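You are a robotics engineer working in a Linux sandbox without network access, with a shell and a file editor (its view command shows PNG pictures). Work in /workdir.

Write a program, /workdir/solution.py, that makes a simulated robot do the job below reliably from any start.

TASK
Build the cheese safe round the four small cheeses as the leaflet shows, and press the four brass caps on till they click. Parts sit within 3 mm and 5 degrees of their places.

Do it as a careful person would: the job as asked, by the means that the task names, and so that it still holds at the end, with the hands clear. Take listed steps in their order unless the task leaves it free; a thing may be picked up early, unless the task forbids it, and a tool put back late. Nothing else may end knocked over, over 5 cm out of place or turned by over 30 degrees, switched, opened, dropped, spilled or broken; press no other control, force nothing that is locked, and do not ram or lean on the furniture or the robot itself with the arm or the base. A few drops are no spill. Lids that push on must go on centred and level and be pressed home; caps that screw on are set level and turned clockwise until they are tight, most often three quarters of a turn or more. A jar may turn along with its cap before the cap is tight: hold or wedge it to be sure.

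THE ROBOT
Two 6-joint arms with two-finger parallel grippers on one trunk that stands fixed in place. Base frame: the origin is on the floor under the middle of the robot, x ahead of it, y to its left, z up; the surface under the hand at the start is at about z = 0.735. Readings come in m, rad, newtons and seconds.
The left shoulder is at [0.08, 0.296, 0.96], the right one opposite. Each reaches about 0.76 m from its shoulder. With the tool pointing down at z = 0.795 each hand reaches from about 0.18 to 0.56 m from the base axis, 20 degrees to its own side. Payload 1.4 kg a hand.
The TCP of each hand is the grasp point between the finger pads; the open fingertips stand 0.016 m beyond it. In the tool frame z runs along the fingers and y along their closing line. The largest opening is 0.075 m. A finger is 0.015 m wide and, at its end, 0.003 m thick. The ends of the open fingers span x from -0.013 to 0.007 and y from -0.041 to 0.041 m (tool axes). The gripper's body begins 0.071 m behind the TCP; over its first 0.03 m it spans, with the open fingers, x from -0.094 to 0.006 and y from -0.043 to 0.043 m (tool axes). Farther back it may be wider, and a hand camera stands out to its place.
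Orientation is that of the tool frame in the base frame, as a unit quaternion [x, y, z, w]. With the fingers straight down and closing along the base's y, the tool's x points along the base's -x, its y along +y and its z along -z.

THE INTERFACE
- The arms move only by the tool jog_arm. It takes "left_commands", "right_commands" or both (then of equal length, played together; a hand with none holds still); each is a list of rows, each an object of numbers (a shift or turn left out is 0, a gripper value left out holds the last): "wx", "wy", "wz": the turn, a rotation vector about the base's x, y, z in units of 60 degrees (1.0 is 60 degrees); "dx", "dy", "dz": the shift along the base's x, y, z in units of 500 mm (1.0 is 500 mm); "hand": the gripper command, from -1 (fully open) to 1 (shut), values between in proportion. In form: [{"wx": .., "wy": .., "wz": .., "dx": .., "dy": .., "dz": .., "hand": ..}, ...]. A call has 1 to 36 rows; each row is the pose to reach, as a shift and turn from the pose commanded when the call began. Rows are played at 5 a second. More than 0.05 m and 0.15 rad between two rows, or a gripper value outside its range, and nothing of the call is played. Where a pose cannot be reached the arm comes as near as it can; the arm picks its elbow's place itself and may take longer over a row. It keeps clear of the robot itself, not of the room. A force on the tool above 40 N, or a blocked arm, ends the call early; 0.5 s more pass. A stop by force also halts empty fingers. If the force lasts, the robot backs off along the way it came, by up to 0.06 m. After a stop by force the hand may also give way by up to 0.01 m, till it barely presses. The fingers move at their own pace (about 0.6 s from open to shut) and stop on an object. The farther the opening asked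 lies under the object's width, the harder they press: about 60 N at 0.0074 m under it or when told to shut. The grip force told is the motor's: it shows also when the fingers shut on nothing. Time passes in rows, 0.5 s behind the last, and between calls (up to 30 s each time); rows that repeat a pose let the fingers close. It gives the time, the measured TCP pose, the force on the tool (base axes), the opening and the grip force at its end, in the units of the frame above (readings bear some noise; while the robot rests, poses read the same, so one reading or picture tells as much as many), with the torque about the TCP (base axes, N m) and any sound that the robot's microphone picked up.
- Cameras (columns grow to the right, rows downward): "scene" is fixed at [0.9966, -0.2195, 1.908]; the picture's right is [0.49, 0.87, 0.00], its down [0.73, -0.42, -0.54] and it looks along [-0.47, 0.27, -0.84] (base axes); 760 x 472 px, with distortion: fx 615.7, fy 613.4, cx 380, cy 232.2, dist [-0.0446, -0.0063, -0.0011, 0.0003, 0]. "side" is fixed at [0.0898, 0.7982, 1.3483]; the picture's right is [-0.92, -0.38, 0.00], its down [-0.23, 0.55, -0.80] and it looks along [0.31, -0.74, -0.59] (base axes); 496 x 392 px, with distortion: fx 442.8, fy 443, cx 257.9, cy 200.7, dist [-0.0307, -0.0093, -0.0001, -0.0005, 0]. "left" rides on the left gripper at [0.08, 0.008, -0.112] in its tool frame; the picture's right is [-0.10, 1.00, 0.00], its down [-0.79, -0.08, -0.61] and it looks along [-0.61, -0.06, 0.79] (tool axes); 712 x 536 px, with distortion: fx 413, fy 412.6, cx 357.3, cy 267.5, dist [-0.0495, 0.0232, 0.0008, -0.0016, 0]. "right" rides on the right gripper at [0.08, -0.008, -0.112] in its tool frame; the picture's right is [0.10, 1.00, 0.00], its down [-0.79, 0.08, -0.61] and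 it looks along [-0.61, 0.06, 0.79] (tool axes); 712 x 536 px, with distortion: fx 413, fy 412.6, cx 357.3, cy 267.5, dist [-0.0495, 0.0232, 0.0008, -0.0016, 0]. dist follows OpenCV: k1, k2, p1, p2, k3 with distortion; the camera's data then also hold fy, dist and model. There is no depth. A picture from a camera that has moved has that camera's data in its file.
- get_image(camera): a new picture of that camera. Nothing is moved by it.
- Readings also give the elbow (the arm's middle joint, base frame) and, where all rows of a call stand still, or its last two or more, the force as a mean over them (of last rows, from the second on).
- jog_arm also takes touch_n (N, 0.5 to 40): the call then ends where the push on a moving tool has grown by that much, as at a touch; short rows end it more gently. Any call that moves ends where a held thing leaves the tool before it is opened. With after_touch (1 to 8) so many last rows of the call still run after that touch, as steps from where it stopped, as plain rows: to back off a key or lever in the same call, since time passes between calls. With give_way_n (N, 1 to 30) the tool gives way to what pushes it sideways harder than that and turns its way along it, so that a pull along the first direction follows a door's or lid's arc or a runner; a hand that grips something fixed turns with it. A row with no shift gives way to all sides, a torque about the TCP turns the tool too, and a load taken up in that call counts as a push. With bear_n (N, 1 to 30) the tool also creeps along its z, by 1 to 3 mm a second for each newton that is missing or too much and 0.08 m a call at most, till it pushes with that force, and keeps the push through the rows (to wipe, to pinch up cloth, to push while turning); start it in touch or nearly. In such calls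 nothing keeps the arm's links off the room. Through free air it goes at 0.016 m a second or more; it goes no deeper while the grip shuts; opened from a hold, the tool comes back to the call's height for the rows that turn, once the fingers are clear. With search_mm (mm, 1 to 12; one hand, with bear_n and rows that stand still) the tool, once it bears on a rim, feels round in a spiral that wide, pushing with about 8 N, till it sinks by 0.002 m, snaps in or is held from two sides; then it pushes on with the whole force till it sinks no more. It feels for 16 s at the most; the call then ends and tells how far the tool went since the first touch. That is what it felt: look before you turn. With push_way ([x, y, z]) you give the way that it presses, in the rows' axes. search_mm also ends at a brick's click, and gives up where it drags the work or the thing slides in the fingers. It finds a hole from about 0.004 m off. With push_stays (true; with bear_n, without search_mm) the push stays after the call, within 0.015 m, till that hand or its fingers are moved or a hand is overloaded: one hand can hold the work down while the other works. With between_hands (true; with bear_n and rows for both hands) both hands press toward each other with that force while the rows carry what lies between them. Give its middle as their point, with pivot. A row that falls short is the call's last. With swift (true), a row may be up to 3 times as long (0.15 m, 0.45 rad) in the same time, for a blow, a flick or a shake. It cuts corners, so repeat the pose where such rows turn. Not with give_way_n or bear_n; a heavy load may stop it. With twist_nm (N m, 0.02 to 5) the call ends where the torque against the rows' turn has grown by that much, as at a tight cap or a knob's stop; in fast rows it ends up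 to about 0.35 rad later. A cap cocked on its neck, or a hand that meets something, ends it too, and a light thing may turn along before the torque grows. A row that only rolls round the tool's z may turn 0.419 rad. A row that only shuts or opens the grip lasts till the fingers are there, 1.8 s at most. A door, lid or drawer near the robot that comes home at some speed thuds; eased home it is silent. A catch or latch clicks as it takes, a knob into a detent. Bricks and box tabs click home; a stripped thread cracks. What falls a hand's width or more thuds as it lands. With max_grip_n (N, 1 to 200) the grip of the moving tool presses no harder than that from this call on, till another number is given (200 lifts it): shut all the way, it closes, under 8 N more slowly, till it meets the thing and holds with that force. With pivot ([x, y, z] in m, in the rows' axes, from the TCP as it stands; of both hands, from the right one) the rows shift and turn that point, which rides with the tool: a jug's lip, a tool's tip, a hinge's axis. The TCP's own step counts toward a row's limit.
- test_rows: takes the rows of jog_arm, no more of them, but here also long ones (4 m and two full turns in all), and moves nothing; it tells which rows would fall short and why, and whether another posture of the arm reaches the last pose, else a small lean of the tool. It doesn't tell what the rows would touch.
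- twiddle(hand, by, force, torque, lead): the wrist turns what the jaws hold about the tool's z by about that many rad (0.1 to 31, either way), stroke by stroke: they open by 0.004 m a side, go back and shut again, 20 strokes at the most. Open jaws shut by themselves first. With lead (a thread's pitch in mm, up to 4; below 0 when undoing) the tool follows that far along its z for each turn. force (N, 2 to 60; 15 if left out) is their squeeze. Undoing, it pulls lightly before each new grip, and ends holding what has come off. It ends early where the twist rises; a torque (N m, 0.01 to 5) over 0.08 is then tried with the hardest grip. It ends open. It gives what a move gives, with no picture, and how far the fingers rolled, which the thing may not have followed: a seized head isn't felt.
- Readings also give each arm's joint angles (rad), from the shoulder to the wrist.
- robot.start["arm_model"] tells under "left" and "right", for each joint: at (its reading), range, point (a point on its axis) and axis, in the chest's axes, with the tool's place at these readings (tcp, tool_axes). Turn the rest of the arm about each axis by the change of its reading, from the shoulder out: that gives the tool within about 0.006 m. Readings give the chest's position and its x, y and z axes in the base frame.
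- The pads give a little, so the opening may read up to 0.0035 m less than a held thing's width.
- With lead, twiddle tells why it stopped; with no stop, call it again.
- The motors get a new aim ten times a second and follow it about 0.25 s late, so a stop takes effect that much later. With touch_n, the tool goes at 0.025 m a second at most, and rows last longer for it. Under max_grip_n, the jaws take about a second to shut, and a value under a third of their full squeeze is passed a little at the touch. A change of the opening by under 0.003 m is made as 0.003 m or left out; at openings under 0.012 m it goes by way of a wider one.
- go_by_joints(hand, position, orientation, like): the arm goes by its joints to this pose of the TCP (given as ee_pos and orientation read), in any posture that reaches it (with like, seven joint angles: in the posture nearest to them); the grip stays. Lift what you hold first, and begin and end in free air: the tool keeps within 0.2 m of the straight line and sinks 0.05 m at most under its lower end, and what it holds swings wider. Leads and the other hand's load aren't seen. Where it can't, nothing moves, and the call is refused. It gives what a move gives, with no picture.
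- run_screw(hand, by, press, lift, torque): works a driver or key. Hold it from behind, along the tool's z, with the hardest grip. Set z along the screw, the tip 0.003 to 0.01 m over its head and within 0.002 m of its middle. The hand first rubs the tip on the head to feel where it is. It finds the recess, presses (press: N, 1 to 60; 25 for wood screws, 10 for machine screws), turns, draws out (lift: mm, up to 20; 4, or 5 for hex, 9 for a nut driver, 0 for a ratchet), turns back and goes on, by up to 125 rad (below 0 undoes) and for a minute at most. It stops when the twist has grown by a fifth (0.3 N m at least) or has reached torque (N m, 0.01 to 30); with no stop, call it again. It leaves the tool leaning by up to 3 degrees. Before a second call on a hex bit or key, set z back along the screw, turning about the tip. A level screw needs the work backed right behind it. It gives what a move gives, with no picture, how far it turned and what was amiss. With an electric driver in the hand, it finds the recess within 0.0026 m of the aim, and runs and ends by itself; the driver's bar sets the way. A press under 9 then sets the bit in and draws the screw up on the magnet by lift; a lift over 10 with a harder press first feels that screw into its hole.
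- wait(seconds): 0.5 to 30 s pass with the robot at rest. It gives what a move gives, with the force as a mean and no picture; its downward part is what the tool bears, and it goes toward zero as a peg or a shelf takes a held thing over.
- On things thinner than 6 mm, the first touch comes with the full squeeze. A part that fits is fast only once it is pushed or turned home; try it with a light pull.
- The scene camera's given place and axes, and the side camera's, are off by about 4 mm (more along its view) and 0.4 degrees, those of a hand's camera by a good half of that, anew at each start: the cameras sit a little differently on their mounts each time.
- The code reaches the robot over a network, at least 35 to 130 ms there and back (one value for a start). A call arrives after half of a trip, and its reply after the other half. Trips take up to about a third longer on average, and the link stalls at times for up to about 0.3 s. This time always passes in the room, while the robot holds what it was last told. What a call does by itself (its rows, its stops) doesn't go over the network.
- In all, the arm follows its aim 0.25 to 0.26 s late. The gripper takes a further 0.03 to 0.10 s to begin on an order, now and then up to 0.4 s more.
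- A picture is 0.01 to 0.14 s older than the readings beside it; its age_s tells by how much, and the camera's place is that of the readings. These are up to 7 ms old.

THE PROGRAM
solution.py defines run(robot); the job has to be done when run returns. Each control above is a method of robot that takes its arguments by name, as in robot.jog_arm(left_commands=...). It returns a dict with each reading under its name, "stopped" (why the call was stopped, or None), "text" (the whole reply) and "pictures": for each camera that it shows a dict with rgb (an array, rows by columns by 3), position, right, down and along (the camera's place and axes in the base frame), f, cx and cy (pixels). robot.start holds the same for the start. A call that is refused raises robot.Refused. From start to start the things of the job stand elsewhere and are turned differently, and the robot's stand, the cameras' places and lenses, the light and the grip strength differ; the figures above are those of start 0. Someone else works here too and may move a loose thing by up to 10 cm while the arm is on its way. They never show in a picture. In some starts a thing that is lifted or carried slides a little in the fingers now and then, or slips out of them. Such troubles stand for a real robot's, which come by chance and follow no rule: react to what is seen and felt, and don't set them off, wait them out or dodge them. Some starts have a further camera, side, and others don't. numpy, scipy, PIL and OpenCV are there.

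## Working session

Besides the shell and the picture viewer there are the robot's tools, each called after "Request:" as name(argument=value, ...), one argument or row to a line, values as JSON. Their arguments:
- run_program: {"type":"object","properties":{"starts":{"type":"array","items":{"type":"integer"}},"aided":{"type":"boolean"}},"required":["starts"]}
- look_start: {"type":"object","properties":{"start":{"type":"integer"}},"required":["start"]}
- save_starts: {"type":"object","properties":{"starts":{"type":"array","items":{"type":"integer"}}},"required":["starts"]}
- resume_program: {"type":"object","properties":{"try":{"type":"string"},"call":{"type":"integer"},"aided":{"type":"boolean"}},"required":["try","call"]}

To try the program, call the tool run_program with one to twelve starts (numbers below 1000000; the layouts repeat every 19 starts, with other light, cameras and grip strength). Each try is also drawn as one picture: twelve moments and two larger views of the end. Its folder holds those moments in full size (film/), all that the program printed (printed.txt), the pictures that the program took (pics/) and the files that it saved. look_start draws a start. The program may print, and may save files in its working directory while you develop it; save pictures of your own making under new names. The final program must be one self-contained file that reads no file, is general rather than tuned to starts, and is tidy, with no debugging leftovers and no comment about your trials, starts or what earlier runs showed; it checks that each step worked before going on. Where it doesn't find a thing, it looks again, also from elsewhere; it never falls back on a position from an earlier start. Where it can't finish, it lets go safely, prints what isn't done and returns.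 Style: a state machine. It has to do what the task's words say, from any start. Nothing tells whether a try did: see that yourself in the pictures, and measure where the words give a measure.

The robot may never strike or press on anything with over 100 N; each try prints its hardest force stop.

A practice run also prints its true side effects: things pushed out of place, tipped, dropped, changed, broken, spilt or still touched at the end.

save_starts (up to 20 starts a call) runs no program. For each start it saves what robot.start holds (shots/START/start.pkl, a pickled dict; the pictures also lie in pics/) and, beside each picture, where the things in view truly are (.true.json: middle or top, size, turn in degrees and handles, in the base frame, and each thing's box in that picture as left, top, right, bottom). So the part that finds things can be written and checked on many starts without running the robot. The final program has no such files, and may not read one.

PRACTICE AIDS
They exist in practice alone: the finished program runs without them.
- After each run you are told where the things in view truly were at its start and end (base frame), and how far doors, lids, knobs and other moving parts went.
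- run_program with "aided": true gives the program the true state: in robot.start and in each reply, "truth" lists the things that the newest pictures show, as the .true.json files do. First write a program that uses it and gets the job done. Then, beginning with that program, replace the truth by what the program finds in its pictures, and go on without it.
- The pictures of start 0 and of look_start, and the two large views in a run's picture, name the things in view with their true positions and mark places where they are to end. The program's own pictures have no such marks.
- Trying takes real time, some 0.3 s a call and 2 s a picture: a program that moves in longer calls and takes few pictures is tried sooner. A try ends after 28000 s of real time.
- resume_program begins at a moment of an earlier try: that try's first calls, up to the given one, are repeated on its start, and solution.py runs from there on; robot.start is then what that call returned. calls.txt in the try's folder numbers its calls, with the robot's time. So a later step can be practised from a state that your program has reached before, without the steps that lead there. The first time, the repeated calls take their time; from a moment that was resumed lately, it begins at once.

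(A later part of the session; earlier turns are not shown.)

```bash
cd /workdir; cat src/70_cell.py
```

```text
# ---------------------------------------------------------------- the table as the robot knows it

KIT = {"base": 1, "roof": 1, "holder": 1, "panel": 4, "stand": 1, "post": 4, "leaflet": 1, "rack": 1, "cheese": 4, "cap": 4}
TURNS = {SHAPES["rack"]: (range(0, 180, 30), 8), SHAPES["bare cap"]: (range(0, 360, 45), 16),
         SHAPES["cheese"]: ((0,), 0.1), SHAPES["leaflet"]: ((-4, 0, 4), 3)}
LANDMARKS = {"base": 3.0, "roof": 2.0, "panel": 1.0, "rack": 0.8, "post": 0.5}      # how surely each is fitted
PATCHES = spots(np.arange(0.23, 0.84, 0.05), np.arange(-0.5, 0.51, 0.05), TABLE + 0.01)
CHART = np.stack(np.meshgrid(np.arange(120) * 0.01, np.arange(200) * 0.01 - 1, indexing="ij"), -1)


class Thing(Frame):
    def __init__(self, belief, kind):
        super().__init__(belief, np.eye(4), spread(1, 1))
        self.kind, self.shape = kind, SHAPES[kind]
        self.known = self.sure = self.home = False          # found, seen from near by, in its place
        self.glances = 0                                    # spent on it since it was last found
        self.handy = False                                  # will be within reach when its turn comes
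        self.members, self.whole = [], None                 # the parts that stand fast in it, and its shape with them

    @property
    def looks(self):
        return self.whole if self.members else self.shape

    def carry(self, members):
        self.members, self.whole = members, joined(self.shape, [(t.local, t.shape) for t in members])

    @property
    def middle(self):
        return apply(self.T, self.shape.middle)

    def play(self, size):
        """The covariance of a slip by about this many mm: in the fingers if it is held, else where it stands."""
        if isinstance(self.parent, Arm):
            A, cov = adjoint(inv(self.local)), spread(np.array([1, 0.2, 1]) * size, np.array([0.4, 1.5, 0.4]) * size)
        else:
            A = adjoint(inv(self.T) @ pose(None, self.middle))
            cov = spread(np.array([1, 1, 0.3]) * size, np.array([0.3, 0.3, 1.5]) * size)
        return A @ cov @ A.T


class Cell:
    """The robot, its cameras and the things before it."""

    def __init__(self, robot):
        self.robot, self.belief, self.rng = robot, Belief(), np.random.default_rng(0)
        self.arms = {side: Arm(self, side) for side in SIDES}
        self.left, self.right = self.arms.values()
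        self.left.other, self.right.other = self.right, self.left
        self.cameras, self.lenses = {}, {}
        self.things = [Thing(self.belief, kind) for kind, count in KIT.items() for _ in range(count)]
        for name, data in robot.start["pictures"].items():
            self.lenses[name] = Picture(name, data)
            if name in SIDES:
                self.cameras[name] = Frame(self.belief, MOUNTS[name], spread(np.array([1.3, 1.3, 3]), 0.22), self.arms[name])
            else:
                self.cameras[name] = Frame(self.belief, self.lenses[name].given, spread(np.array([4, 4, 8]), 0.4))
        self.imagined, self.dropped, self.unseen = [], [], np.ones(len(PATCHES), bool)
        self.last_loss, self.snaps = PATCHES.mean(0), 0
        self.ground = 0.16 + 3 * np.maximum(CHART[..., 0] - 0.6, 0)

    def call(self, control, **arguments):
        """Uses a control of the robot, and counts the snaps that it hears."""
        try:
            reply = getattr(self.robot, control)(**arguments)
        except self.robot.Refused as refusal:
            raise Trouble(str(refusal)) from refusal
        self.snaps += any(sound in str(reply.get("heard")) for sound in ("snap", "click"))
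        return reply

    def known(self, *kinds):
        return [t for t in self.things if t.known and (not kinds or t.kind in kinds)]

    def obstacles(self, ignore=()):
        gone = {place.kind for place in self.imagined}
        there = [t for t in self.known() if t not in ignore and t.kind not in gone and not isinstance(t.parent, Arm)]
        return [(t.T, t.shape) for t in there] + [(place.seats()[0], SHAPES[place.kind]) for place in self.imagined]

    @contextlib.contextmanager
    def when_filled(self, steps):
        """Plans made meanwhile reckon with the safe as it will stand after some steps."""
        self.imagined = sum(steps, [])
        try:
            yield
        finally:
            self.imagined = []

    def chart(self):
        """Sets how low the arms may go. They keep high until the tall things are known, and always away from the kit."""
        sure = [t for t in self.known() if t.sure]
        kinds = {t.kind for t in sure}
        if {"holder", "stand"} <= kinds:
            away = np.min([np.linalg.norm(CHART - t.middle[:2], axis=-1) - t.shape.radius for t in sure], 0)
            ground = np.maximum(away - 0.1, -0.004) + 3 * np.maximum(CHART[..., 0] - 0.6, 0) * ("leaflet" not in kinds)
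            self.ground = np.minimum(self.ground, ground)
        if "leaflet" in kinds:
            self.ground = np.minimum(self.ground, 0.16)

    def floor(self, P):
        i, j = (np.clip((P[..., k] - CHART[0, 0, k]) / 0.01, 0, CHART.shape[k] - 1).astype(int) for k in (0, 1))
        return TABLE + self.ground[i, j]

    def shoot(self, camera):
        return Picture(camera, self.call("get_image", camera=camera)["pictures"][camera])

    def blockers(self, but=None, postures=None):
        """All that may hide a thing from a camera: (pose, shape) pairs."""
        found = [(t.T, t.shape) for t in self.known() if not but or t not in (but, *but.members)]
        for arm in self.arms.values():
            F = arm.frames((postures or {}).get(arm, arm.q))
            found += [(F[-1], hand_shape(round(arm.opening / MM)))] + [(F[k], shape) for k, shape in LIMBS]
        return found

    def sight(self, picture, camera_pose, shape, blockers):
        """A function that tells which edges of a shape the picture shows, at a pose in the camera's axes."""
        others = [(inv(T) @ camera_pose, other) for T, other in blockers]

        def visible(T):
            E = shape.seen_from(inv(T)[:3, 3])
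            P = apply(T, E[:, AT])
            shown = picture.shows(P)
            return E[shown][~hidden(others, P[shown])]
        return visible

    def see_fingers(self, picture):
        """Learns from the fingers' outline how a hand's camera sits on it."""
        arm, camera = self.arms[picture.camera], self.cameras[picture.camera]
        edges = hand_shape(round(arm.opening / MM, 1)).edges
        fit = Fit(picture, lambda T: edges, inv(camera.local), self.belief.doubt(camera, arm), self.rng)
        if fit.share > 0.6:
            self.belief.learn(camera, arm, fit.information * 0.5, fit.evidence * 0.5)
        return fit

    def match(self, picture, thing, more=0):
        camera = self.cameras[picture.camera]
        visible = self.sight(picture, camera.T, thing.looks, self.blockers(thing))
        return Fit(picture, visible, self.belief.relative(camera, thing)[0], self.belief.doubt(camera, thing) + more,
                   self.rng, thing.shape.rough)

    def in_view(self, picture, thing):
        """The share of a thing's edges that the picture should show."""
        camera = self.cameras[picture.camera]
        T = self.belief.relative(camera, thing)[0]
        if not picture.shows(apply(T, thing.looks.balls[::7, :3])).any():
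            return 0.0
        shown = self.sight(picture, camera.T, thing.looks, self.blockers(thing))(T)
        return len(shown) / np.clip(len(thing.looks.seen_from(inv(T)[:3, 3])), 1, 300) * (len(shown) >= 14)

    def look(self, camera, *wanted):
        return self.study(self.shoot(camera), *wanted)

    def study(self, picture, *wanted):
        """Learns from a few landmarks and the wanted things in a picture. Tells for each in sight whether it was found."""
        eye, members = self.cameras[picture.camera], [m for t in self.things for m in t.members]
        shares = {t: self.in_view(picture, t) for t in self.known() if t in wanted or t.kind in LANDMARKS and t not in members}
        worth = {t: share * LANDMARKS.get(t.kind, 0.2) / max(0.2, np.linalg.norm(t.T[:3, 3] - eye.T[:3, 3]))
                 for t, share in shares.items() if share > (0.15 if t in wanted else 0.25)}
        order = sorted(worth, key=worth.get, reverse=True)
        seen = {t: self.see(picture, t, 0.72 if t in wanted else 0.62) for k, t in enumerate(order) if k < 4 or t in wanted}
        return {t: found or t in wanted and self.see(picture, t, 0.55, (2, 6)) for t, found in seen.items()}

    def see(self, picture, thing, least, slips=()):
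        """Fits one thing and learns from it. It may have slipped by some mm, if it fits much better that way."""
        def merit(fit):
            return fit.share * (fit.surprise < 30)

        fit, more = self.match(picture, thing), 0
        for slip in map(thing.play, slips):
            other = self.match(picture, thing, slip) if merit(fit) < 0.8 else fit
            if merit(other) > max(0.66, merit(fit) + 0.12):
                fit, more = other, slip
        if merit(fit) > least:
            thing.loosen(more)
            self.belief.learn(self.cameras[picture.camera], thing, fit.information, fit.evidence)
        return bool(merit(fit) > least)

    def unexplained(self, picture):
        """The pixels that no known thing accounts for."""
        back, mask = inv(self.cameras[picture.camera].T), np.zeros(picture.rgb.shape[:2], np.uint8)
        for T, shape in self.blockers():
            for solid in shape.solids:
                P = apply(back @ T, solid.corners)
                if P[:, 2].min() > 0.02 and np.abs(picture.project(P)).max() < 1e4:
                    cv2.fillConvexPoly(mask, cv2.convexHull(picture.project(P).astype(np.int32)), 1)
        return cv2.dilate(mask, np.ones((3, 3))) == 0

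    def best_pose(self, picture, clue, seed, blockers):
        """Fits a shape near a seed, in all the turns that colours don't tell apart. Gives the best fit's merit and pose.
        A lying cap is tried once more from that pose, as its two ends look much alike."""
        eye, shape, cap = self.cameras[picture.camera].T, clue.shape, clue.shape is SHAPES["bare cap"]
        visible, (turns, yaw) = self.sight(picture, eye, shape, blockers), TURNS.get(shape, ((0,), 5))

        def tried(T, turn, sideways, yaw):
            middle = apply(T, shape.middle)
            T = pose(rz(turn * DEG), middle) @ moved(T, -middle)
            fit = Fit(picture, visible, inv(eye) @ T, clue.doubt(T, sideways, yaw), self.rng, shape.rough)
            if fit.count <= 0.4 * len(shape.seen_from(inv(fit.T)[:3, 3])):
                return 0.0, T
            return fit.share - 0.1 * fit.misfit + (0.25 * hollowness(picture, fit.T) if cap else 0), eye @ fit.T

        fits = [tried(seed, turn, 0.8 * clue.step / MM, yaw) for turn in (turns if not cap or lean(seed) > 1 else (0,))]
        merit, T = max(fits, key=lambda fit: fit[0])
        if cap and lean(seed) > 1 and merit > 0.5:
            fits += [tried(T, turn, 1.2, 8) for turn in (0, 90, 180, 270)]
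        return max(fits, key=lambda fit: fit[0])

    def near(self, picture, thing):
        return np.linalg.norm(thing.middle - self.cameras[picture.camera].T[:3, 3]) < 0.4 + 1.2 * thing.shape.radius

    def seek(self, picture, kind, former):
        """Looks all over a picture, and at some former poses, for the missing things of a kind. Takes in those that it finds."""
        missing = [t for t in self.things if t.kind == kind and not t.known]
        if not missing or kind not in CLUES:
            return
        eye, unexplained, blockers, found = self.cameras[picture.camera].T, self.unexplained(picture), self.blockers(), []
        for clue in CLUES[kind]:
            seeds = clue.seeds(picture, eye, unexplained, TABLE_TOP)[:len(missing) + 3]
            for score, seed in seeds + [(0.0, T) for T in former if abs(lean(T) - lean(clue.rest)) < 0.3]:
                merit, T = self.best_pose(picture, clue, seed, blockers)
                if merit > 0.55 and merit + 0.5 * score > clue.worth:
                    found.append((merit + 0.5 * score, T, clue))
        for merit, T, clue in sorted(found, key=lambda entry: -entry[0]):
            core = apply(T, clue.shape.middle + 0.7 * (clue.shape.balls[:, :3] - clue.shape.middle))
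            decoy = self.guesses_at(kind, apply(T, clue.shape.middle), 0.02) > (5 if picture.camera in SIDES else 0)
            if missing and not decoy and clearance(np.c_[core, 0 * core[:, 0]][None], self.obstacles())[0] > 0:
                self.take_in(picture, missing.pop(0), clue, T)
                note("  found", kind, apply(T, clue.shape.middle), round(merit, 2))

    def guesses_at(self, kind, spot, within):
        """How often a thing of this kind has been guessed at a spot, and dropped."""
        return sum(k == kind and np.linalg.norm(spot - other) < within for k, other in self.dropped)

    def take_in(self, picture, thing, clue, T):
        """Enters a thing that has been found. A cap is so small that it has to be found twice."""
        eye = self.cameras[picture.camera]
        thing.reset(T, clue.doubt(T, 15, 12))
        fit = Fit(picture, self.sight(picture, eye.T, clue.shape, self.blockers()), inv(eye.T) @ T, clue.doubt(T, 2, 2), self.rng,
                  clue.shape.rough)
        if fit.count:
            self.belief.learn(eye, thing, fit.information, fit.evidence)
        thing.shape, thing.known, thing.sure, thing.glances = clue.shape, True, False, 0
        plain = self.near(picture, thing) and fit.share > 0.7 and self.in_view(picture, thing) > 0.6
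        if thing.kind == "leaflet" or plain and (thing.kind != "cap" or self.guesses_at("cap", thing.middle, 0.008)):
            self.confirm(thing)

    def confirm(self, thing):
        """A thing has been seen from near by. The parts that stand in it now count one by one."""
        thing.shape, thing.sure, thing.glances = SHAPES[thing.kind], True, 0
        kind, poses = ROWS.get(thing.kind, (None, ()))
        for part, local in zip((t for t in self.things if t.kind == kind), poses):
            part.reset(local, spread(np.array([0.7, 0.7, 0.4]), 0.6), thing)
            part.known = part.sure = True

    def lose(self, thing):
        thing.known = thing.sure = thing.handy = False
        self.unseen[:], self.last_loss = True, thing.middle

    def misplace(self, thing, origin):
        """A part has left the hand. A post or panel may have slid back to where it stood."""
        self.lose(thing)
        if thing.kind in ("post", "panel") and np.linalg.norm((thing.T - origin)[:2, 3]) < 0.03:
            thing.reset(origin, spread(2, 2))
            thing.known = True

    def follow(self, base):
        """The fixed camera looks whether the safe has been shifted, and finds it again."""
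        picture, eye = self.shoot("scene"), self.cameras["scene"].T
        if self.in_view(picture, base) < 0.3 or self.see(picture, base, 0.6):
            return False
        visible, doubt = self.sight(picture, eye, base.looks, self.blockers(base)), CLUES["base"][0].doubt(base.T, 18, 12)
        ways = np.arange(-2, 3) * 0.04
        fits = [Fit(picture, visible, inv(eye) @ moved(base.T, way), doubt, self.rng) for way in spots(ways, ways, 0)]
        best = max(fits, key=lambda fit: fit.share * (fit.count > 60))
        if best.share * (best.count > 60) < 0.68 or apart(base.T, eye @ best.T)[0] < 0.008:
            return False
        base.local = eye @ best.T
        base.loosen(CLUES["base"][0].doubt(base.T, 5, 3))
        self.see(picture, base, 0.6)
        return True

    def check(self, thing):
        """Looks closely at a thing that is only guessed. What no close look confirms is dropped."""
        thing.glances += 1
        self.glance(thing.middle, thing)
        if thing.known and not thing.sure and thing.glances > 3:
            self.dropped += [(thing.kind, thing.middle)] * 3
            self.lose(thing)

    def scan(self, picture):
        """Takes stock in a picture: checks what was only seen from afar, and seeks what is missing."""
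        eye = self.cameras[picture.camera]
        guessed = [t for t in self.known() if not t.sure and self.near(picture, t) and self.in_view(picture, t) > 0.6]
        seen = self.study(picture, *(t for t in guessed if t.kind not in ("rack", "cheese", "cap")))
        if np.trace(self.belief.doubt(None, eye)[3:, 3:]) > (1.5 * DEG) ** 2 and self.known("base"):
            return
        for thing in guessed:
            if seen.get(thing) and thing.kind != "rack":
                self.confirm(thing)
            else:
                self.lose(thing)
                self.dropped.append((thing.kind, thing.middle))
                note("  again", thing.kind, thing.middle)
        former = [t.T for t in guessed if t.kind == "cap"]
        for kind in KIT:
            self.seek(picture, kind, former if kind == "cap" else [])
        if picture.camera in SIDES:
            self.unseen &= ~self.in_sight(self.arms[picture.camera], self.arms[picture.camera].q, PATCHES)
        self.chart()

    def in_sight(self, arm, q, P, but=None):
        """Which points a hand's camera sees well from a posture."""
        eye = arm.frames(q)[-1] @ self.cameras[arm.side].local
        P = apply(inv(eye), P)
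        good = self.lenses[arm.side].shows(P, 25) & (np.linalg.norm(P, axis=1) < 0.4 + (1.2 * but.shape.radius if but else 0.1))
        good[good] = ~hidden([(inv(T) @ eye, shape) for T, shape in self.blockers(but, {arm: q})], P[good])
        return good

    def glance(self, spot, thing=None, arms=None):
        """Brings an empty hand to where its camera sees a spot, or a thing there, and most of what else is in doubt."""
        guessed = [t for t in self.known() if not t.sure]
        others = np.vstack([PATCHES[self.unseen], *(t.middle + UP * t.shape.radius for t in guessed)])
        worth = np.r_[np.full(self.unseen.sum(), 0.01), np.full(len(guessed), 0.15)]
        own = apply(thing.T, thing.shape.balls[::1 + len(thing.shape.balls) // 40, :3]) if thing else spot[None]
        marks = [t for t in self.known("base", "roof") if t is not thing]
        views = []
        for arm in arms or [arm for arm in self.arms.values() if not arm.held]:
            for q in self.vantages(arm, spot, (0.3, 0.36) if thing is None or thing.shape.radius < 0.1 else (0.36, 0.46))[:40]:
                merit = 4 * self.in_sight(arm, q, own, thing).mean() + self.in_sight(arm, q, others) @ worth - arm.stride(arm.q, q)
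                merit += 0.5 * max((self.in_sight(arm, q, t.T[:3, 3] + 0.08 * np.c_[CORNERS, (0.3,) * 4], t).mean() for t in marks), default=0)
                views.append((merit, arm, q))
        for _, arm, q in sorted(views, key=lambda view: -view[0])[:4]:
            try:
                arm.travel(q)
            except NoWay:
                continue
            return self.scan(self.shoot(arm.side))

    def vantages(self, arm, spot, ranges=(0.2, 0.25, 0.32, 0.42)):
        """Free postures from which a hand's camera sees a spot just past the fingertips; the nearer ones first."""
        way, slope, far, roll = (a.ravel() for a in np.meshgrid(np.arange(0, 360, 20) * DEG, np.arange(15, 80, 15) * DEG,
                                                                ranges, np.arange(-80, 81, 40) * DEG))
        R = rz(way) @ ry(slope) @ np.array([[0, 0, 1.0], [1, 0, 0], [0, 1, 0]]) @ rz(roll)
        eyes = spot - R[:, :, 2] * far[:, None]
        q, spare = arm.joints_for(pose(R @ rx(-15 * DEG), eyes) @ inv(self.cameras[arm.side].local), 1)
        order = [k for k in np.argsort(far + self.rng.uniform(0, 0.15, len(far))) if spare[k] > 0.12][:260]
        return q[order][arm.room(q[order], WIDEST) > 0.03] if order else q[:0]

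    def information(self, arm, q, thing, origin):
        """What a hand's camera would tell of a thing from a posture, in the axes of a pose."""
        eye, lens = arm.frames(q)[-1] @ self.cameras[arm.side].local, self.lenses[arm.side]
        T = inv(eye) @ thing.T
        edges = self.sight(lens, eye, thing.looks, self.blockers(thing, {arm: q}))(T)
        if len(edges) < 14:
            return np.zeros((6, 6))
        slope = Outline(lens, edges, T).slope @ adjoint(inv(thing.T) @ origin)
        return slope.T @ slope / (0.5 + len(edges) / 100)

    def watch(self, arm, thing, carrier, spot, anew=False):
        """Brings an empty hand to where its camera best tells how a thing lies to its carrier, at a spot."""
        origin = pose(None, spot)
        A = adjoint(inv(origin) @ thing.T)
        prior = np.linalg.inv(A @ self.belief.doubt(carrier, thing) @ A.T + spread(1.5, 1.5))
        scale = np.array([1, 1, 0.3, 0.03, 0.03, 0.06]) ** 2

        def doubt_after(q):
            own = self.information(arm, q, thing, origin)
            rest = self.information(arm, q, carrier, origin) + np.linalg.inv(spread(3, 0.7))
            after = np.linalg.inv(prior + own @ np.linalg.solve(own + rest, rest))
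            return np.sqrt(np.diag(after) @ scale) + 0.1 * MM * arm.stride(arm.q, q) * (-1 if anew else 1)

        stay = [arm.q] if arm.room(arm.q[None])[0] > 0.025 and not anew else []
        for q in sorted(stay + list(self.vantages(arm, spot)[:36]), key=doubt_after)[:3]:
            try:
                if arm.stride(arm.q, q) > 0:
                    arm.travel(q, False)
                return True
            except NoWay:
                continue
        return False
```

```bash
cd /workdir; cat src/25_parts.py src/50_belief.py; cat dev/rig.py
```

```text
# ---------------------------------------------------------------- the kit
# Sizes are in mm. Each part's origin is the middle of its foot, with z up as it stands in the safe.

SOCKET, RING, RECESS, BASE_TOP, SHOULDER, POST_TOP, DECK, PLATE = 70, 30, 7, 28, 15, 125, 9, 11


def carried(E, T):
    """Edge samples moved by a pose."""
    return np.c_[apply(T, E[:, AT]), (E[:, 3:CUE].reshape(-1, 3) @ T[:3, :3].T).reshape(-1, 9), E[:, CUE]]


def all_round(edges, turns=(0, 1, 2, 3)):
    """Edge samples repeated at quarter turns about z."""
    return [carried(np.vstack(edges), pose(rz(k * np.pi / 2))) for k in turns]


def base_shape():
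    slab = Solid(np.array([(*(c * r), z) for c in CORNERS for r, z in ((88, 0), (90, 2.6), (90, 27.8), (89.8, BASE_TOP))]) * MM)
    sockets = [oblong(6.35, 6.35, BASE_TOP, WHITE, at=SOCKET * c, hole=True, pitch=2.5) for c in CORNERS]
    brim = line((90, -90, 27), (90, 90, 27), -UP, (1, 0, 0), DARK, 12)
    return Shape([box(90, 90, (0, BASE_TOP - RECESS))]
                 + [box(90, (56.5 * s, 90 * s), (0, BASE_TOP)) for s in (1, -1)]
                 + [box((56.5 * s, 90 * s), 90, (0, BASE_TOP)) for s in (1, -1)],
                 [oblong(56.5, 56.5, BASE_TOP, LIGHT, hole=True, pitch=7)] + sockets + all_round([brim]), [(slab, WHITE)])


def rack_shape():
    middles = np.arange(-5, 6) * 10.4
    slats = np.vstack([line((-55, y, DECK), (55, y, DECK), (0, -1, 0), UP, LIGHT if y < 55 else ANY, 9) for y in middles + 3.5])
    slats = slats[np.abs(np.linalg.norm(np.abs(slats[:, :2]) / MM - RING, axis=1) - 23) > 5]
    ends = [line((55.6, y - 3, DECK), (55.6, y + 3, DECK), (-1, 0, 0), UP, ANY)[:1] for y in middles]
    out = circle(1 / MM, 0, BRASS, count=20)[:, AT]
    rings = [samples((out * r + (RING, RING, z)) * MM, np.cross(UP, out), out * (22.9 - r) + UP * (11.5 - z), out * side, BRASS)
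             for r, z, side in ((23.8, DECK, 1), (22, 14, 1), (22, DECK, -1), (23.8, 14, -1))]
    peg = drum((7, DECK), (7, 46), (4.5, 49), sides=16)
    return Shape([box(55.5, 55.5, (0, DECK)), peg], all_round([slats] + ends, (0, 2)) + all_round(rings))


def cheese_shape(cue):
    body = drum((18.3, 0), (20.5, 8), (20.5, 18), (18.3, 26), sides=20)
    return Shape([body], [circle(18.2, 26, ANY, count=16)], [(body, cue)], rough=0.7)


def post_shape():
    out, edges = (1, 0, 0), [line((11, 11, SHOULDER), (11, 11, POST_TOP), (-1, -1, 0), (0, 0, 0), ANY, 8)]
    for s in (1, -1):
        edges += [line((11, 3.2 * s, SHOULDER), (11, 3.2 * s, POST_TOP), (0, s, 0), out, LIGHT, 8),
                  line((11, 3.2 * s, POST_TOP), (11, 11 * s, POST_TOP), (-1, 0, 0), UP, ANY),
                  line((11, 3.2 * s, POST_TOP), (6, 3.2 * s, POST_TOP), (0, s, 0), UP, ANY),
                  line((11, 3.2 * s, SHOULDER), (11, 11 * s, SHOULDER), UP, out, ANY, 2.5)]
    pin = drum((3.9, POST_TOP), (3.9, 145.6), (1.8, 148), sides=16)
    return Shape([box(11, 11, (SHOULDER, POST_TOP)), box(6, 6, (0, SHOULDER)), pin], all_round(edges), [(pin, BRASS)])


def panel_shape():
    half, tip, top, edges = 58.25, 63.5, 109, []
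    pane = np.array([(46.3, 6, 13.5), (46.3, 6, 96), (-46.3, 6, 96), (-46.3, 6, 13.5)])
    for s in (1, -1):
        face, end, back = np.array([0, s, 0]), np.array([1, 0, 0]), (0, -s, 0)
        edges += [line((0, 6 * s, top), (half, 6 * s, top), back, UP, GREEN, 7),
                  line((half, 6 * s, top), (half, 2 * s, top), -end, UP, GREEN),
                  line((0, 6 * s, 0), (half, 6 * s, 0), UP, face, GREEN, 7)]
        for x, y in ((half, 6 * s), (tip, 2.55 * s)):
            edges += [line((x, y, 5), (x, y, top - 5), *sides, GREEN, 11) for sides in ((back, end), (-end, face))]
    edges += [line(a, b, np.cross((0, 1, 0), b - a), (0, 1, 0), GREEN, 9) for a, b in zip(pane, np.roll(pane, -1, 0))]
    bars = [box(half, 6, (0, 13)), box(half, 6, (96, top))]
    bars += [box((a * s, b * s), thick, (0, top)) for s in (1, -1) for a, b, thick in ((46.3, half, 6), (half, tip, 2.55))]
    return Shape(bars + [box(half, 0.2, (0, top))], all_round(edges, (0, 2)), painted=bars)


def roof_shape():
    hip = Solid(np.array([(*(c * r), z) for c in CORNERS for r, z in ((56, PLATE), (45.1, 23))]) * MM)
    knob = drum((10, 31), (13, 35), (13, 44), (11.5, 47), (6, 49), sides=20)
    holes = [circle(5.1, PLATE, LIGHT, at=SOCKET * c, hole=True, count=12) for c in CORNERS]
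    ridges = [line((r, -r, z), (r, r, z), inward, facing, ANY, 16) for r, z, inward, facing in
              ((86, PLATE, -UP, (1, 0, 0)), (56, PLATE, UP, unit((1, 0, 0.2))), (45.1, 23, (-1, 0, 0), unit((1, 0, 0.2))))]
    plate = box(86, 86, (0, PLATE))
    return Shape([plate, hip, drum((8, 23), (8, 31)), knob], all_round(ridges) + holes, [(plate, GLOSSY), (knob, ANY)])


def cap_shape(hole):
    body = drum((9, 0), (9, 15.4), (6.2, 20), (1, 24), sides=20)
    return Shape([body], [circle(4.9, 0, ANY, hole=True, count=10, facing=-0.3 * UP)] * hole, [(body, SHINY)])


def leaflet_shape():
    """The card leans back from its lower edge, which runs along y."""
    corners = np.array([(0, 210, 5), (0, -210, 5), (149, -210, 262), (149, 210, 262)])
    card = Solid(np.vstack([corners, corners + (3, 0, -2)]) * MM)
    foot = box((0, 190), 210, (0, 3))
    struts = Solid(np.vstack([card.corners, foot.corners]) * (1, 0.5, 1))
    edges = [line(corners[k], corners[(k + 1) % 4], corners.mean(0) - corners[k], (0, 0, 0), ANY, 14) for k in (1, 2, 3)]
    return Shape([card, foot, struts], edges + [oblong(95, 210, 3, WHITE, at=(95, 0), pitch=10)], rough=1.5)


def slab_shape(half_x, half_y, height):
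    body = box(half_x, half_y, (0, height))
    return Shape([body], [], [(body, DARK)])


SHAPES = {"base": base_shape(), "roof": roof_shape(), "panel": panel_shape(), "rack": rack_shape(), "post": post_shape(),
          "cheese": cheese_shape(WHITE), "shaded cheese": cheese_shape(ANY), "cap": cap_shape(True), "bare cap": cap_shape(False),
          "leaflet": leaflet_shape(), "stand": slab_shape(104, 25, 21), "holder": slab_shape(96, 75, 18)}
ROWS = {"stand": ("post", [shift(k * 0.052, 0, 0.006) for k in (-1.5, -0.5, 0.5, 1.5)]),
        "holder": ("panel", [pose(rz(np.pi / 2), (k * 0.05, 0, 0.0045)) for k in (-1.5, -0.5, 0.5, 1.5)])}


def joined(shape, parts):
    """One shape from a shape and the (pose, shape) parts that stand in it."""
    def moving(T, solid):
        return Solid(apply(T, solid.corners))

    parts = [(np.eye(4), shape), *parts]
    return Shape([moving(T, s) for T, part in parts for s in part.solids], [carried(part.edges, T) for T, part in parts],
                 [(moving(T, s), cue) for T, part in parts for s, cue in part.rims],
                 painted=[moving(T, s) for T, part in parts for s in part.painted])


def row_shape(kind):
    """A stand or holder with its four parts in it."""
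    return joined(SHAPES[kind], [(T, SHAPES[ROWS[kind][0]]) for T in ROWS[kind][1]])


# ---------------------------------------------------------------- where things are, and how surely

class Belief:
    """One Kalman filter over the arms' errors, the cameras' errors and the poses of all things."""

    def __init__(self):
        self.cov, self.nodes = np.zeros((0, 0)), []

    def add(self, node, cov):
        node.block = slice(len(self.cov), len(self.cov) + len(cov))
        self.cov = np.pad(self.cov, (0, len(cov)))
        self.cov[node.block, node.block] = cov
        self.nodes.append(node)

    def relative(self, origin, node):
        """A node's pose in the axes of another (None for the room's), and how that varies with the state."""
        T, J = node.locate()
        if origin is None:
            return T, J
        A, K = origin.locate()
        T = inv(A) @ T
        return T, J - adjoint(inv(T)) @ K

    def doubt(self, origin, node):
        J = self.relative(origin, node)[1]
        return J @ self.cov @ J.T

    def learn(self, origin, node, information, evidence):
        """Takes in a measurement of a node's pose, given as a change from what relative() tells."""
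        T, J = self.relative(origin, node)
        shared = self.cov @ J.T
        prior = J @ shared
        mix = np.linalg.inv(np.eye(6) + information @ prior)
        wanted = T @ step_pose(prior @ mix @ evidence)
        self.correct(shared @ mix @ evidence)
        rest = pose_step(inv(self.relative(origin, node)[0]) @ wanted)
        self.correct(shared @ mix @ information @ rest)
        self.cov -= shared @ mix @ information @ shared.T
        self.cov = (self.cov + self.cov.T) / 2

    def correct(self, change):
        for node in self.nodes:
            node.correct(change[node.block])

    def rewrite(self, block, J, noise):
        """Replaces some states by J times the old state, plus noise."""
        rows = J @ self.cov
        own = rows @ J.T + noise
        self.cov[block], self.cov[:, block] = rows, rows.T
        self.cov[block, block] = own


class Frame:
    """A pose that rides on a parent, or stands in the room."""

    def __init__(self, belief, T, cov, parent=None):
        self.belief, self.local, self.parent = belief, T, parent
        belief.add(self, cov)

    @property
    def T(self):
        return self.local if self.parent is None else self.parent.T @ self.local

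    def locate(self):
        T, J = (np.eye(4), np.zeros((6, len(self.belief.cov)))) if self.parent is None else self.parent.locate()
        J = adjoint(inv(self.local)) @ J
        J[:, self.block] += np.eye(6)
        return T @ self.local, J

    def correct(self, change):
        self.local = self.local @ step_pose(change)

    def loosen(self, cov):
        self.belief.cov[self.block, self.block] += cov

    def reset(self, T, cov, parent=None):
        self.local, self.parent = T, parent
        self.belief.rewrite(self.block, np.zeros((6, len(self.belief.cov))), cov)

    def hand_to(self, parent):
        """From now on it rides on another parent."""
        self.local, J = self.belief.relative(parent, self)
        self.parent = parent
        self.belief.rewrite(self.block, J, 0)


# ---------------------------------------------------------------- an arm's chain
# Joints: swing, shoulder, elbow, wrist pitch, wrist yaw and roll, all zero with the arm straight up.

UPPER_ARM, FOREARM, WRIST, BEND = 0.264, 0.25225, 0.074, 0.2402
WRIST_TO_TCP = shift(0.044, 0, 0.16635)
JOINT_AXES = (2, 1, 1, 1, 0, 2)
LOWEST = np.array([-2.5, -1.5359, 0.0349, -1.5359, -1.5359, -2.0595])
HIGHEST = np.array([2.5, 2.0595, 3.0543, 1.5359, 1.5359, 2.0595])
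WEIGHTS = ((1, 0.13, 1.2), (2, 0.12, 1.0), (3, 0.04, 0.45), (4, 0.03, 0.4), (5, 0.08, 0.6))   # link, reach, kg


class Chain:
    """An arm's links: as its motors report them, and as they truly lie, which is learnt from pictures."""

    LINKS, SAG, PLAY, SLOP = slice(0, 36), slice(36, 40), 40, slice(41, 47)
    SLOP_SIZE = np.array([0.1, 0.07, 0.08, 0.12, 0.1, 0.1]) * DEG

    def __init__(self, belief, side, q):
        self.belief, self.q, self.slack = belief, q, 0.0
        self.root = np.array([0.06, 0.3 if side == "left" else -0.3, 0.96])
        self.drawn = [shift(*self.root), shift(0.02, 0, 0), pose(ry(-BEND), (0, 0, UPPER_ARM)),
                      pose(ry(BEND), (0, 0, FOREARM)), shift(0, 0, WRIST), np.eye(4)]
        self.errors = np.zeros(47)
        self.errors[self.SAG], self.errors[self.PLAY] = np.array([0.03, 0.03, 0.4, 0.4]) * DEG, 0.15 * DEG
        links = np.repeat([(7 * MM, 0.7 * DEG)] + [(0.7 * MM, 0.08 * DEG)] * 5, 3, 1)
        links[np.arange(6), 3 + np.array(JOINT_AXES)] = np.array([1.5, 1.5, 1.5, 2.5, 2.5, 3]) * DEG
        belief.add(self, np.diag(np.r_[links.ravel(), np.array([0.06, 0.08, 0.25, 0.3, 0.05]) * DEG, self.SLOP_SIZE] ** 2))
        self.correct(0)

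    def correct(self, change):
        self.errors += change
        self.built = [D @ step_pose(e) for D, e in zip(self.drawn, self.errors[self.LINKS].reshape(6, 6))]

    @staticmethod
    def unfold(links, q):
        frames = [np.eye(4)]
        for j, link in enumerate(links):
            frames.append(frames[-1] @ link @ pose(turn_about(JOINT_AXES[j], q[..., j])))
        return frames[1:] + [frames[-1] @ WRIST_TO_TCP]

    def reported(self, q):
        """The tool's pose as the robot reads and takes it."""
        return self.unfold(self.drawn, q)[-1]

    def strain(self, q):
        """The torques that the arm's weight puts on shoulder, elbow and wrist."""
        F = self.unfold(self.drawn, q)
        moments = [(k, kg * 9.81, F[k][..., :3, 3] + reach * F[k][..., :3, 2]) for k, reach, kg in WEIGHTS]
        return np.stack([sum(w * (np.cross(UP, p - F[j][..., :3, 3]) * F[j][..., :3, JOINT_AXES[j]]).sum(-1)
                             for k, w, p in moments if k >= j) for j in range(1, 5)], -1)

    def frames(self, q):
        """Where the links and, last, the tool truly lie at these joint readings."""
        true = q + self.errors[self.SLOP]
        true[..., 0] += self.slack * self.errors[self.PLAY]
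        true[..., 1:5] += self.errors[self.SAG] * self.strain(q)
        return self.unfold(self.built, true)

    @property
    def T(self):
        return self.frames(self.q)[-1]

    def locate(self):
        F = self.frames(self.q)
        back, own = inv(F[-1]), np.zeros((6, len(self.errors)))
        for j in range(6):
            own[:, 6 * j:6 * j + 6] = adjoint(back @ (F[j - 1] if j else np.eye(4)) @ self.built[j])
        joints = own[:, np.arange(6) * 6 + 3 + JOINT_AXES]
        own[:, self.SAG], own[:, self.PLAY], own[:, self.SLOP] = joints[:, 1:5] * self.strain(self.q), joints[:, 0] * self.slack, joints
        J = np.zeros((6, len(self.belief.cov)))
        J[:, self.block] = own
        return F[-1], J

    def advance(self, q, asked=None):
        """The joints now read q, after being asked along some postures. What was learnt about their slop fades.
        The swing joint has play: the arm trails its motor, from -1 to 1 times that play."""
        asked = q[None] if asked is None else asked
        way = np.maximum(np.abs(asked - self.q).max(0) - 0.3 * DEG, np.abs(q - self.q))
        keep = np.exp(-(way + 0.3 * way.max()) / (np.array([1, 12, 12, 12, 12, 5]) * DEG))
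        block = slice(self.block.start + self.SLOP.start, self.block.stop)
        J = np.zeros((6, len(self.belief.cov)))
        J[:, block] = np.diag(keep)
        self.belief.rewrite(block, J, np.diag(self.SLOP_SIZE ** 2 * (1 - keep ** 2)))
        self.errors[self.SLOP] *= keep
        friction, swing = min(abs(asked[-1, 0] - q[0]), 0.4 * DEG), self.q[0]
        for aim, lag in [(a, friction + 0.02 * DEG) for a in asked[:, 0]] + [(q[0], 0.08 * DEG)]:
            step = np.clip(swing, aim - lag, aim + lag) - swing
            swing, self.slack = swing + step, np.clip(self.slack - step / max(self.errors[self.PLAY], 0.05 * DEG), -1, 1)
        self.q = q

    def joints_for_reported(self, T):
        """Joint readings for reported tool poses; out of reach, those of the stretched arm."""
        W = (T @ inv(WRIST_TO_TCP))[..., :3, 3] - self.root
        swing = heading(W)
        M = rz(-swing) @ T[..., :3, :3]
        yaw, pitch = -np.arcsin(np.clip(M[..., 1, 2], -1, 1)), np.arctan2(M[..., 0, 2], M[..., 2, 2]) % (2 * np.pi)
        N = rx(-yaw) @ ry(-pitch) @ M
        out, up = np.hypot(W[..., 0], W[..., 1]) - 0.02 - WRIST * np.sin(pitch), W[..., 2] - WRIST * np.cos(pitch)
        fold = np.arccos(np.clip((out ** 2 + up ** 2 - UPPER_ARM ** 2 - FOREARM ** 2) / (2 * UPPER_ARM * FOREARM), -1, 1))
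        shoulder = np.arctan2(out, up) - np.arctan2(FOREARM * np.sin(fold), UPPER_ARM + FOREARM * np.cos(fold))
        return np.stack([swing, shoulder, fold + BEND, pitch - shoulder - fold - BEND, yaw, heading(N[..., 0])], -1)

    def joints_for(self, T, rounds=4):
        """Joint readings that truly bring the tool to T, and how many rad are to spare (below 0: out of reach)."""
        q = self.joints_for_reported(T)
        for _ in range(rounds):
            q = self.joints_for_reported(T @ inv(self.frames(q)[-1]) @ self.reported(q))
        return q, self.spare(q)

    @staticmethod
    def spare(q):
        limits = np.minimum(q - LOWEST, HIGHEST - q).min(-1)
        return np.minimum(np.minimum(limits, q[..., 2] - BEND - 0.15), 1.35 - np.abs(q[..., 4]))
# development rig: loads the sources, adds logging, state files and truth helpers
exec(open('/workdir/dev/load.py').read()); exec(open('/workdir/dev/truth.py').read())
import copy
U=np.array([1e3]*3+[1/DEG]*3)
np.set_printoptions(precision=2,suppress=True,linewidth=220)
_log=open('log.txt','w') if '/runs/' in os.getcwd() or not os.getcwd().endswith('workdir') else sys.stdout
CALLS=[0]
def log(*a): print('[%d]'%CALLS[0],*a,file=_log,flush=True)
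class Counted:
    def __init__(s,r,n=0): s.r=r; s.start=r.start; s.Refused=r.Refused; CALLS[0]=n; s.last=r.start
    def __getattr__(s,k):
        f=getattr(s.r,k)
        def g(**kw):
            out=f(**kw); CALLS[0]+=1; s.last=out; return out
        return g
def add_thing(cell,k,T,cov):
    th=next(t for t in cell.things if t.kind==k and not t.known); th.reset(T,cov); th.known=th.sure=True; cell.chart(); return th
def seed_from_truth(cell):
    for t in cell.robot.start['truth']:
        k,T=true_pose(t)
        if k:
            tilt=0.05 if k in('base','roof','rack') else 1.0 if t['tilt']==0 else 12
            A=adjoint(shift(0,0,.013*(k=='cheese')))
            add_thing(cell,k,T,A@spread(np.array([.5,.5,.3]),np.array([tilt,tilt,.01 if k in('cheese','cap') else .5]))@A.T)
ALLSHAPES=[v for k,v in SHAPES.items() if k!='bare cap']+[c.shape for v in CLUES.values() for c in v]
def state_of(cell):
    nodes=cell.belief.nodes; S=[]
    for n in nodes:
        d={k:(('node',nodes.index(v)) if any(v is m for m in nodes) else v) for k,v in n.__dict__.items() if k not in('belief','cell','shape','reply','members','whole')}
        if hasattr(n,'members'): d['members']=[nodes.index(m) for m in n.members]
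        if hasattr(n,'shape'): d['shape']=ALLSHAPES.index(n.shape)
        S.append((type(n).__name__,d))
    return dict(cov=cell.belief.cov,nodes=S,cameras={k:nodes.index(v) for k,v in cell.cameras.items()},things=[nodes.index(t) for t in cell.things],call=CALLS[0],more={k:v for k,v in cell.__dict__.items() if k in('dropped','unseen','last_loss','snaps','ground')})
def cell_from(st,robot=None):
    cell=Cell.__new__(Cell); cell.robot=robot; cell.belief=B=Belief(); cell.rng=np.random.default_rng(0); B.cov=st['cov'].copy()
    B.nodes=[globals()[c].__new__(globals()[c]) for c,d in st['nodes']]
    for n,(c,d) in zip(B.nodes,st['nodes']):
        n.belief=B
        for k,v in d.items(): setattr(n,k,B.nodes[v[1]] if isinstance(v,tuple) and len(v)==2 and isinstance(v[0],str) and v[0]=='node' else v.copy() if isinstance(v,np.ndarray) else v)
        if c=='Arm': n.cell=cell
        if c=='Thing': n.handy=d.get('handy',False); n.shape=ALLSHAPES[n.shape]
    for n in B.nodes:
        if isinstance(n,Thing): n.glances=getattr(n,'glances',0); M=[B.nodes[i] for i in getattr(n,'members',[])]; n.members=[]; n.whole=None; M and n.carry(M)
        if isinstance(n,Arm) and not hasattr(n,'sent'): n.sent=n.aim
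    cell.last_loss=PATCHES.mean(0); cell.snaps=0; cell.dropped=[]; cell.ground=0.16+3*np.maximum(CHART[...,0]-.6,0)
    cell.arms={n.side:n for n in B.nodes if isinstance(n,Arm)}; cell.left,cell.right=cell.arms['left'],cell.arms['right']
    cell.cameras={k:B.nodes[i] for k,i in st['cameras'].items()}; cell.things=[B.nodes[i] for i in st['things']]
    cell.__dict__.update(copy.deepcopy(st['more'])); cell.imagined=[]; cell.chart(); lenses(cell)
    return cell
def save(cell,name,**extra): pickle.dump(dict(state_of(cell),extra=extra),open(name,'wb'))
def name_of(cell,t): return '%s%d'%(t.kind,[u for u in cell.things if u.kind==t.kind].index(t))
_snap,_match,_study=Cell.shoot,Cell.match,Cell.study
FITS=[]
def snap(cell,cam):
    reply=cell.call('get_image',camera=cam); data=reply['pictures'][cam]; cell.pic=Picture(cam,data); cell.truth=reply.get('truth')
    if _log is not sys.stdout: save(cell,'s%04d.pkl'%CALLS[0],cam=cam,truth=cell.truth,data={k:(cv2.imencode('.png',v)[1] if k=='rgb' else v) for k,v in data.items()})
    return cell.pic
def match(cell,pic,t,more=0):
    f=_match(cell,pic,t,more); FITS.append((t,f,pose_step(inv(cell.belief.relative(cell.cameras[pic.camera],t)[0])@f.T)*U)); return f
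def study(cell,pic,*wanted):
    FITS.clear(); t0=time.process_time(); seen=_study(cell,pic,*wanted); cam=pic.camera
    log('look',cam,'%.1fs'%(time.process_time()-t0),' | '.join('%s%s n%d s%.2f x%.0f d%.1f,%.1f,%.1f r%.1f'%('' if seen.get(t) else '!',name_of(cell,t),f.count,f.share,f.surprise,*d[:3],np.linalg.norm(d[3:])) for t,f,d in FITS))
    im=cv2.resize(pic.rgb.astype(np.uint8),None,fx=1.5,fy=1.5,interpolation=cv2.INTER_CUBIC)
    for t,f in {t:f for t,f,d in FITS}.items(): drawfit(pic,f,im,1.5)
    cell.overlay=im
    if _log is not sys.stdout: cv2.imwrite('l%04d.jpg'%CALLS[0],im[:,:,::-1])
    return seen
Cell.shoot=Cell.snap=snap; Cell.match,Cell.study=match,study
def replay(path):
    st=pickle.load(open(path,'rb')); cell=cell_from(st); d=dict(st['extra']['data']); d['rgb']=cv2.imdecode(d['rgb'],1)
    class R:
        def get_image(s,camera): return {'pictures':{camera:d}}
    cell.robot=R(); return cell,st['extra']['cam']
def resume(robot,path):
    st=pickle.load(open(glob.glob('/workdir/runs/'+path)[0],'rb')); return cell_from(st,Counted(robot,st['call'])),st['extra']
note=log
def lenses(cell):
    st=pickle.load(open('/workdir/shots/0/start.pkl','rb')); cell.lenses={k:Picture(k,v) for k,v in st['pictures'].items()}
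def save_builder(b,state):
    cell=b.cell; ix=lambda t: None if t is None else cell.things.index(t); P=sum(b.steps,[]) if b.steps else []
    d={k:v for k,v in b.__dict__.items() if k not in('cell','steps','move','arm','thing','how','glances','resume')}
    H=lambda h:[k for k in HANDLING if HANDLING[k] is h][0]
    m=None if not b.move else {k:(v.side if k=='arm' else ix(v) if k=='thing' else H(v) if k=='how' else (P.index(v) if v in P else v and v.poses) if k=='place' else v) for k,v in b.move.__dict__.items()}
    save(cell,'b%04d.pkl'%CALLS[0],state=state.__name__,placed=[ix(p.thing) for p in P],done=[p.done for p in P],presses=[p.presses for p in P],resume=b.resume.__name__,now=(b.arm and b.arm.side,ix(b.thing),b.how and H(b.how)),move=m,rest=d)
def load_builder(robot,path):
    cell,ex=resume(robot,path); b=Builder(cell); b.__dict__.update(ex['rest']); b.steps=places(cell.known('base')[0]) if ex['placed'] else []; P=sum(b.steps or [],[])
    for p,i in zip(P,ex['placed']): p.thing=None if i is None else cell.things[i]
    for p,d in zip(P,ex.get('done',[])): p.done=d
    for p,d in zip(P,ex.get('presses',[])): p.presses=d
    if 'done' not in ex:
        for p in P:
            if p.thing: p.fill(p.thing,min(p.seats(),key=lambda T:apart(T,p.thing.T)[1]))
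    b.resume=getattr(b,ex.get('resume','choose'))
    if ex['move']:
        b.move=m=Move.__new__(Move); m.__dict__.update(ex['move']); m.arm=b.arm=cell.arms[m.arm]; m.thing=b.thing=cell.things[m.thing]
        m.place=P[m.place] if isinstance(m.place,int) else None if m.place is None else Station(m.place); m.how=b.how=HANDLING[m.how]
    if ex.get('now') and ex['now'][0]: b.arm,b.thing,b.how=cell.arms[ex['now'][0]],cell.things[ex['now'][1]],HANDLING[ex['now'][2]]
    return b,getattr(b,ex['state'])
def describe(b):
    m=b.move; a=["move",b.thing.kind,b.arm.side,round(m.cost,1),b.thing.T[:3,3],type(m.place).__name__,"tilt",round(lean(b.thing.T@m.grip@pose(DOWN))/DEG)]
    return a+([round(lean(b.seat()@m.hold@pose(DOWN))/DEG),b.seat()[:3,3],m.grip[:3,3]/MM,m.short] if m.place else ['STROKE',m.way*1e3,'bank',np.arcsin((b.thing.T@m.grip)[2,1])/DEG])
def true_error(b):
    "error of the estimated part against its carrier, in the seat's axes (aided runs)"
    tr=getattr(b.cell,'truth',None); t=b.thing; base=b.cell.known('base')[0]
    if not tr: return ''
    B=[u for u in tr if 'base' in u['name']]; M=[u for u in tr if t.kind in u['name']]
    if not B or not M: return ''
    Bt=true_pose(B[0])[1]; Bt=min(Bt@about_z(4),key=lambda T:apart(T,base.T)[1]); E=Bt@inv(base.T)@t.T; u=min(M,key=lambda u:np.linalg.norm(u['centre']-E[:3,3]))
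    d=(apply(E,(0,0,u['size'][2]/2))-u['centre'])@(Bt@inv(base.T)@b.seat())[:3,:3]/MM
    if np.linalg.norm(d)>40: return ''
    return 'ERR %.1f %.1f %.1f yaw %.1f tilt %.1f/%.1f'%(*d,wrap(heading(E[:3,0])-u['yaw']*DEG,np.pi/2)/DEG*(t.kind not in('cheese','cap')),lean(E)/DEG,u['tilt'])
def drive(b,state,stop=lambda b,s:False,most=8,steps=MOST_STEPS):
    for _ in range(steps):
        save_builder(b,state); log('==',state.__name__)
        if stop(b,state): return
        try: state=state()
        except Trouble as e:
            log('TROUBLE',e); print('T',CALLS[0],str(e)[:60]); b.mishaps+=1; b.retries+=1; state=b.recover
        if state is None or b.mishaps>=most: break
    log('== end'); b.lay_down(); b.finish()
def compare(cell,n):
    D=layout(n%19); out=[]; B=cell.known('base')
    for k,c in KIT.items():
        K=cell.known(k)
        if len(K)<c: out.append('MISS %s x%d'%(k,c-len(K)))
        out+=['UNSURE '+k for t in K if not t.sure]
        for T in D.get(k,[]):
            if not K: continue
            m=SHAPES[k].middle; t=min(K,key=lambda t:np.linalg.norm(apply(t.T,m)-apply(T,m))); d=apply(t.T,m)-apply(T,m)
            if B: d-=(B[0].T[:3,3]-D['base'][0][:3,3])*[1,1,0]
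            e=np.linalg.norm(d)*1000
            a=np.degrees(np.arccos(np.clip(t.T[:3,2]@T[:3,2],-1,1))) if k=='cap' else abs(lean(t.T)/DEG-[u['tilt'] for u in things_of(n%19) if 'cheese' in u['name'] and np.linalg.norm(u['centre']-apply(T,m))<.005][0]) if k=='cheese' else abs(wrap(heading(t.T[:3,0])-heading(T[:3,0]),np.pi if k in('rack','panel') else np.pi/2))/DEG
            if e>5 or a>(8 if k in('cap','cheese') else 2): out.append('%s e%.0f a%.0f'%(k,e,a))
    return out
def which(cell):
    B=cell.known('base')[0].T[:2,3]; R=cell.known('roof')[0].T[:2,3]
    return min(range(19),key=lambda n:np.linalg.norm(layout(n)['base'][0][:2,3]-B)+np.linalg.norm(layout(n)['roof'][0][:2,3]-R))
_call=Cell.call
def spy(cell,control,**kw):
    r=_call(cell,control,**kw); cell.last_truth=r.get('truth')
    if r.get('heard'): log('HEARD',r['heard'])
    return r
Cell.call=spy
```

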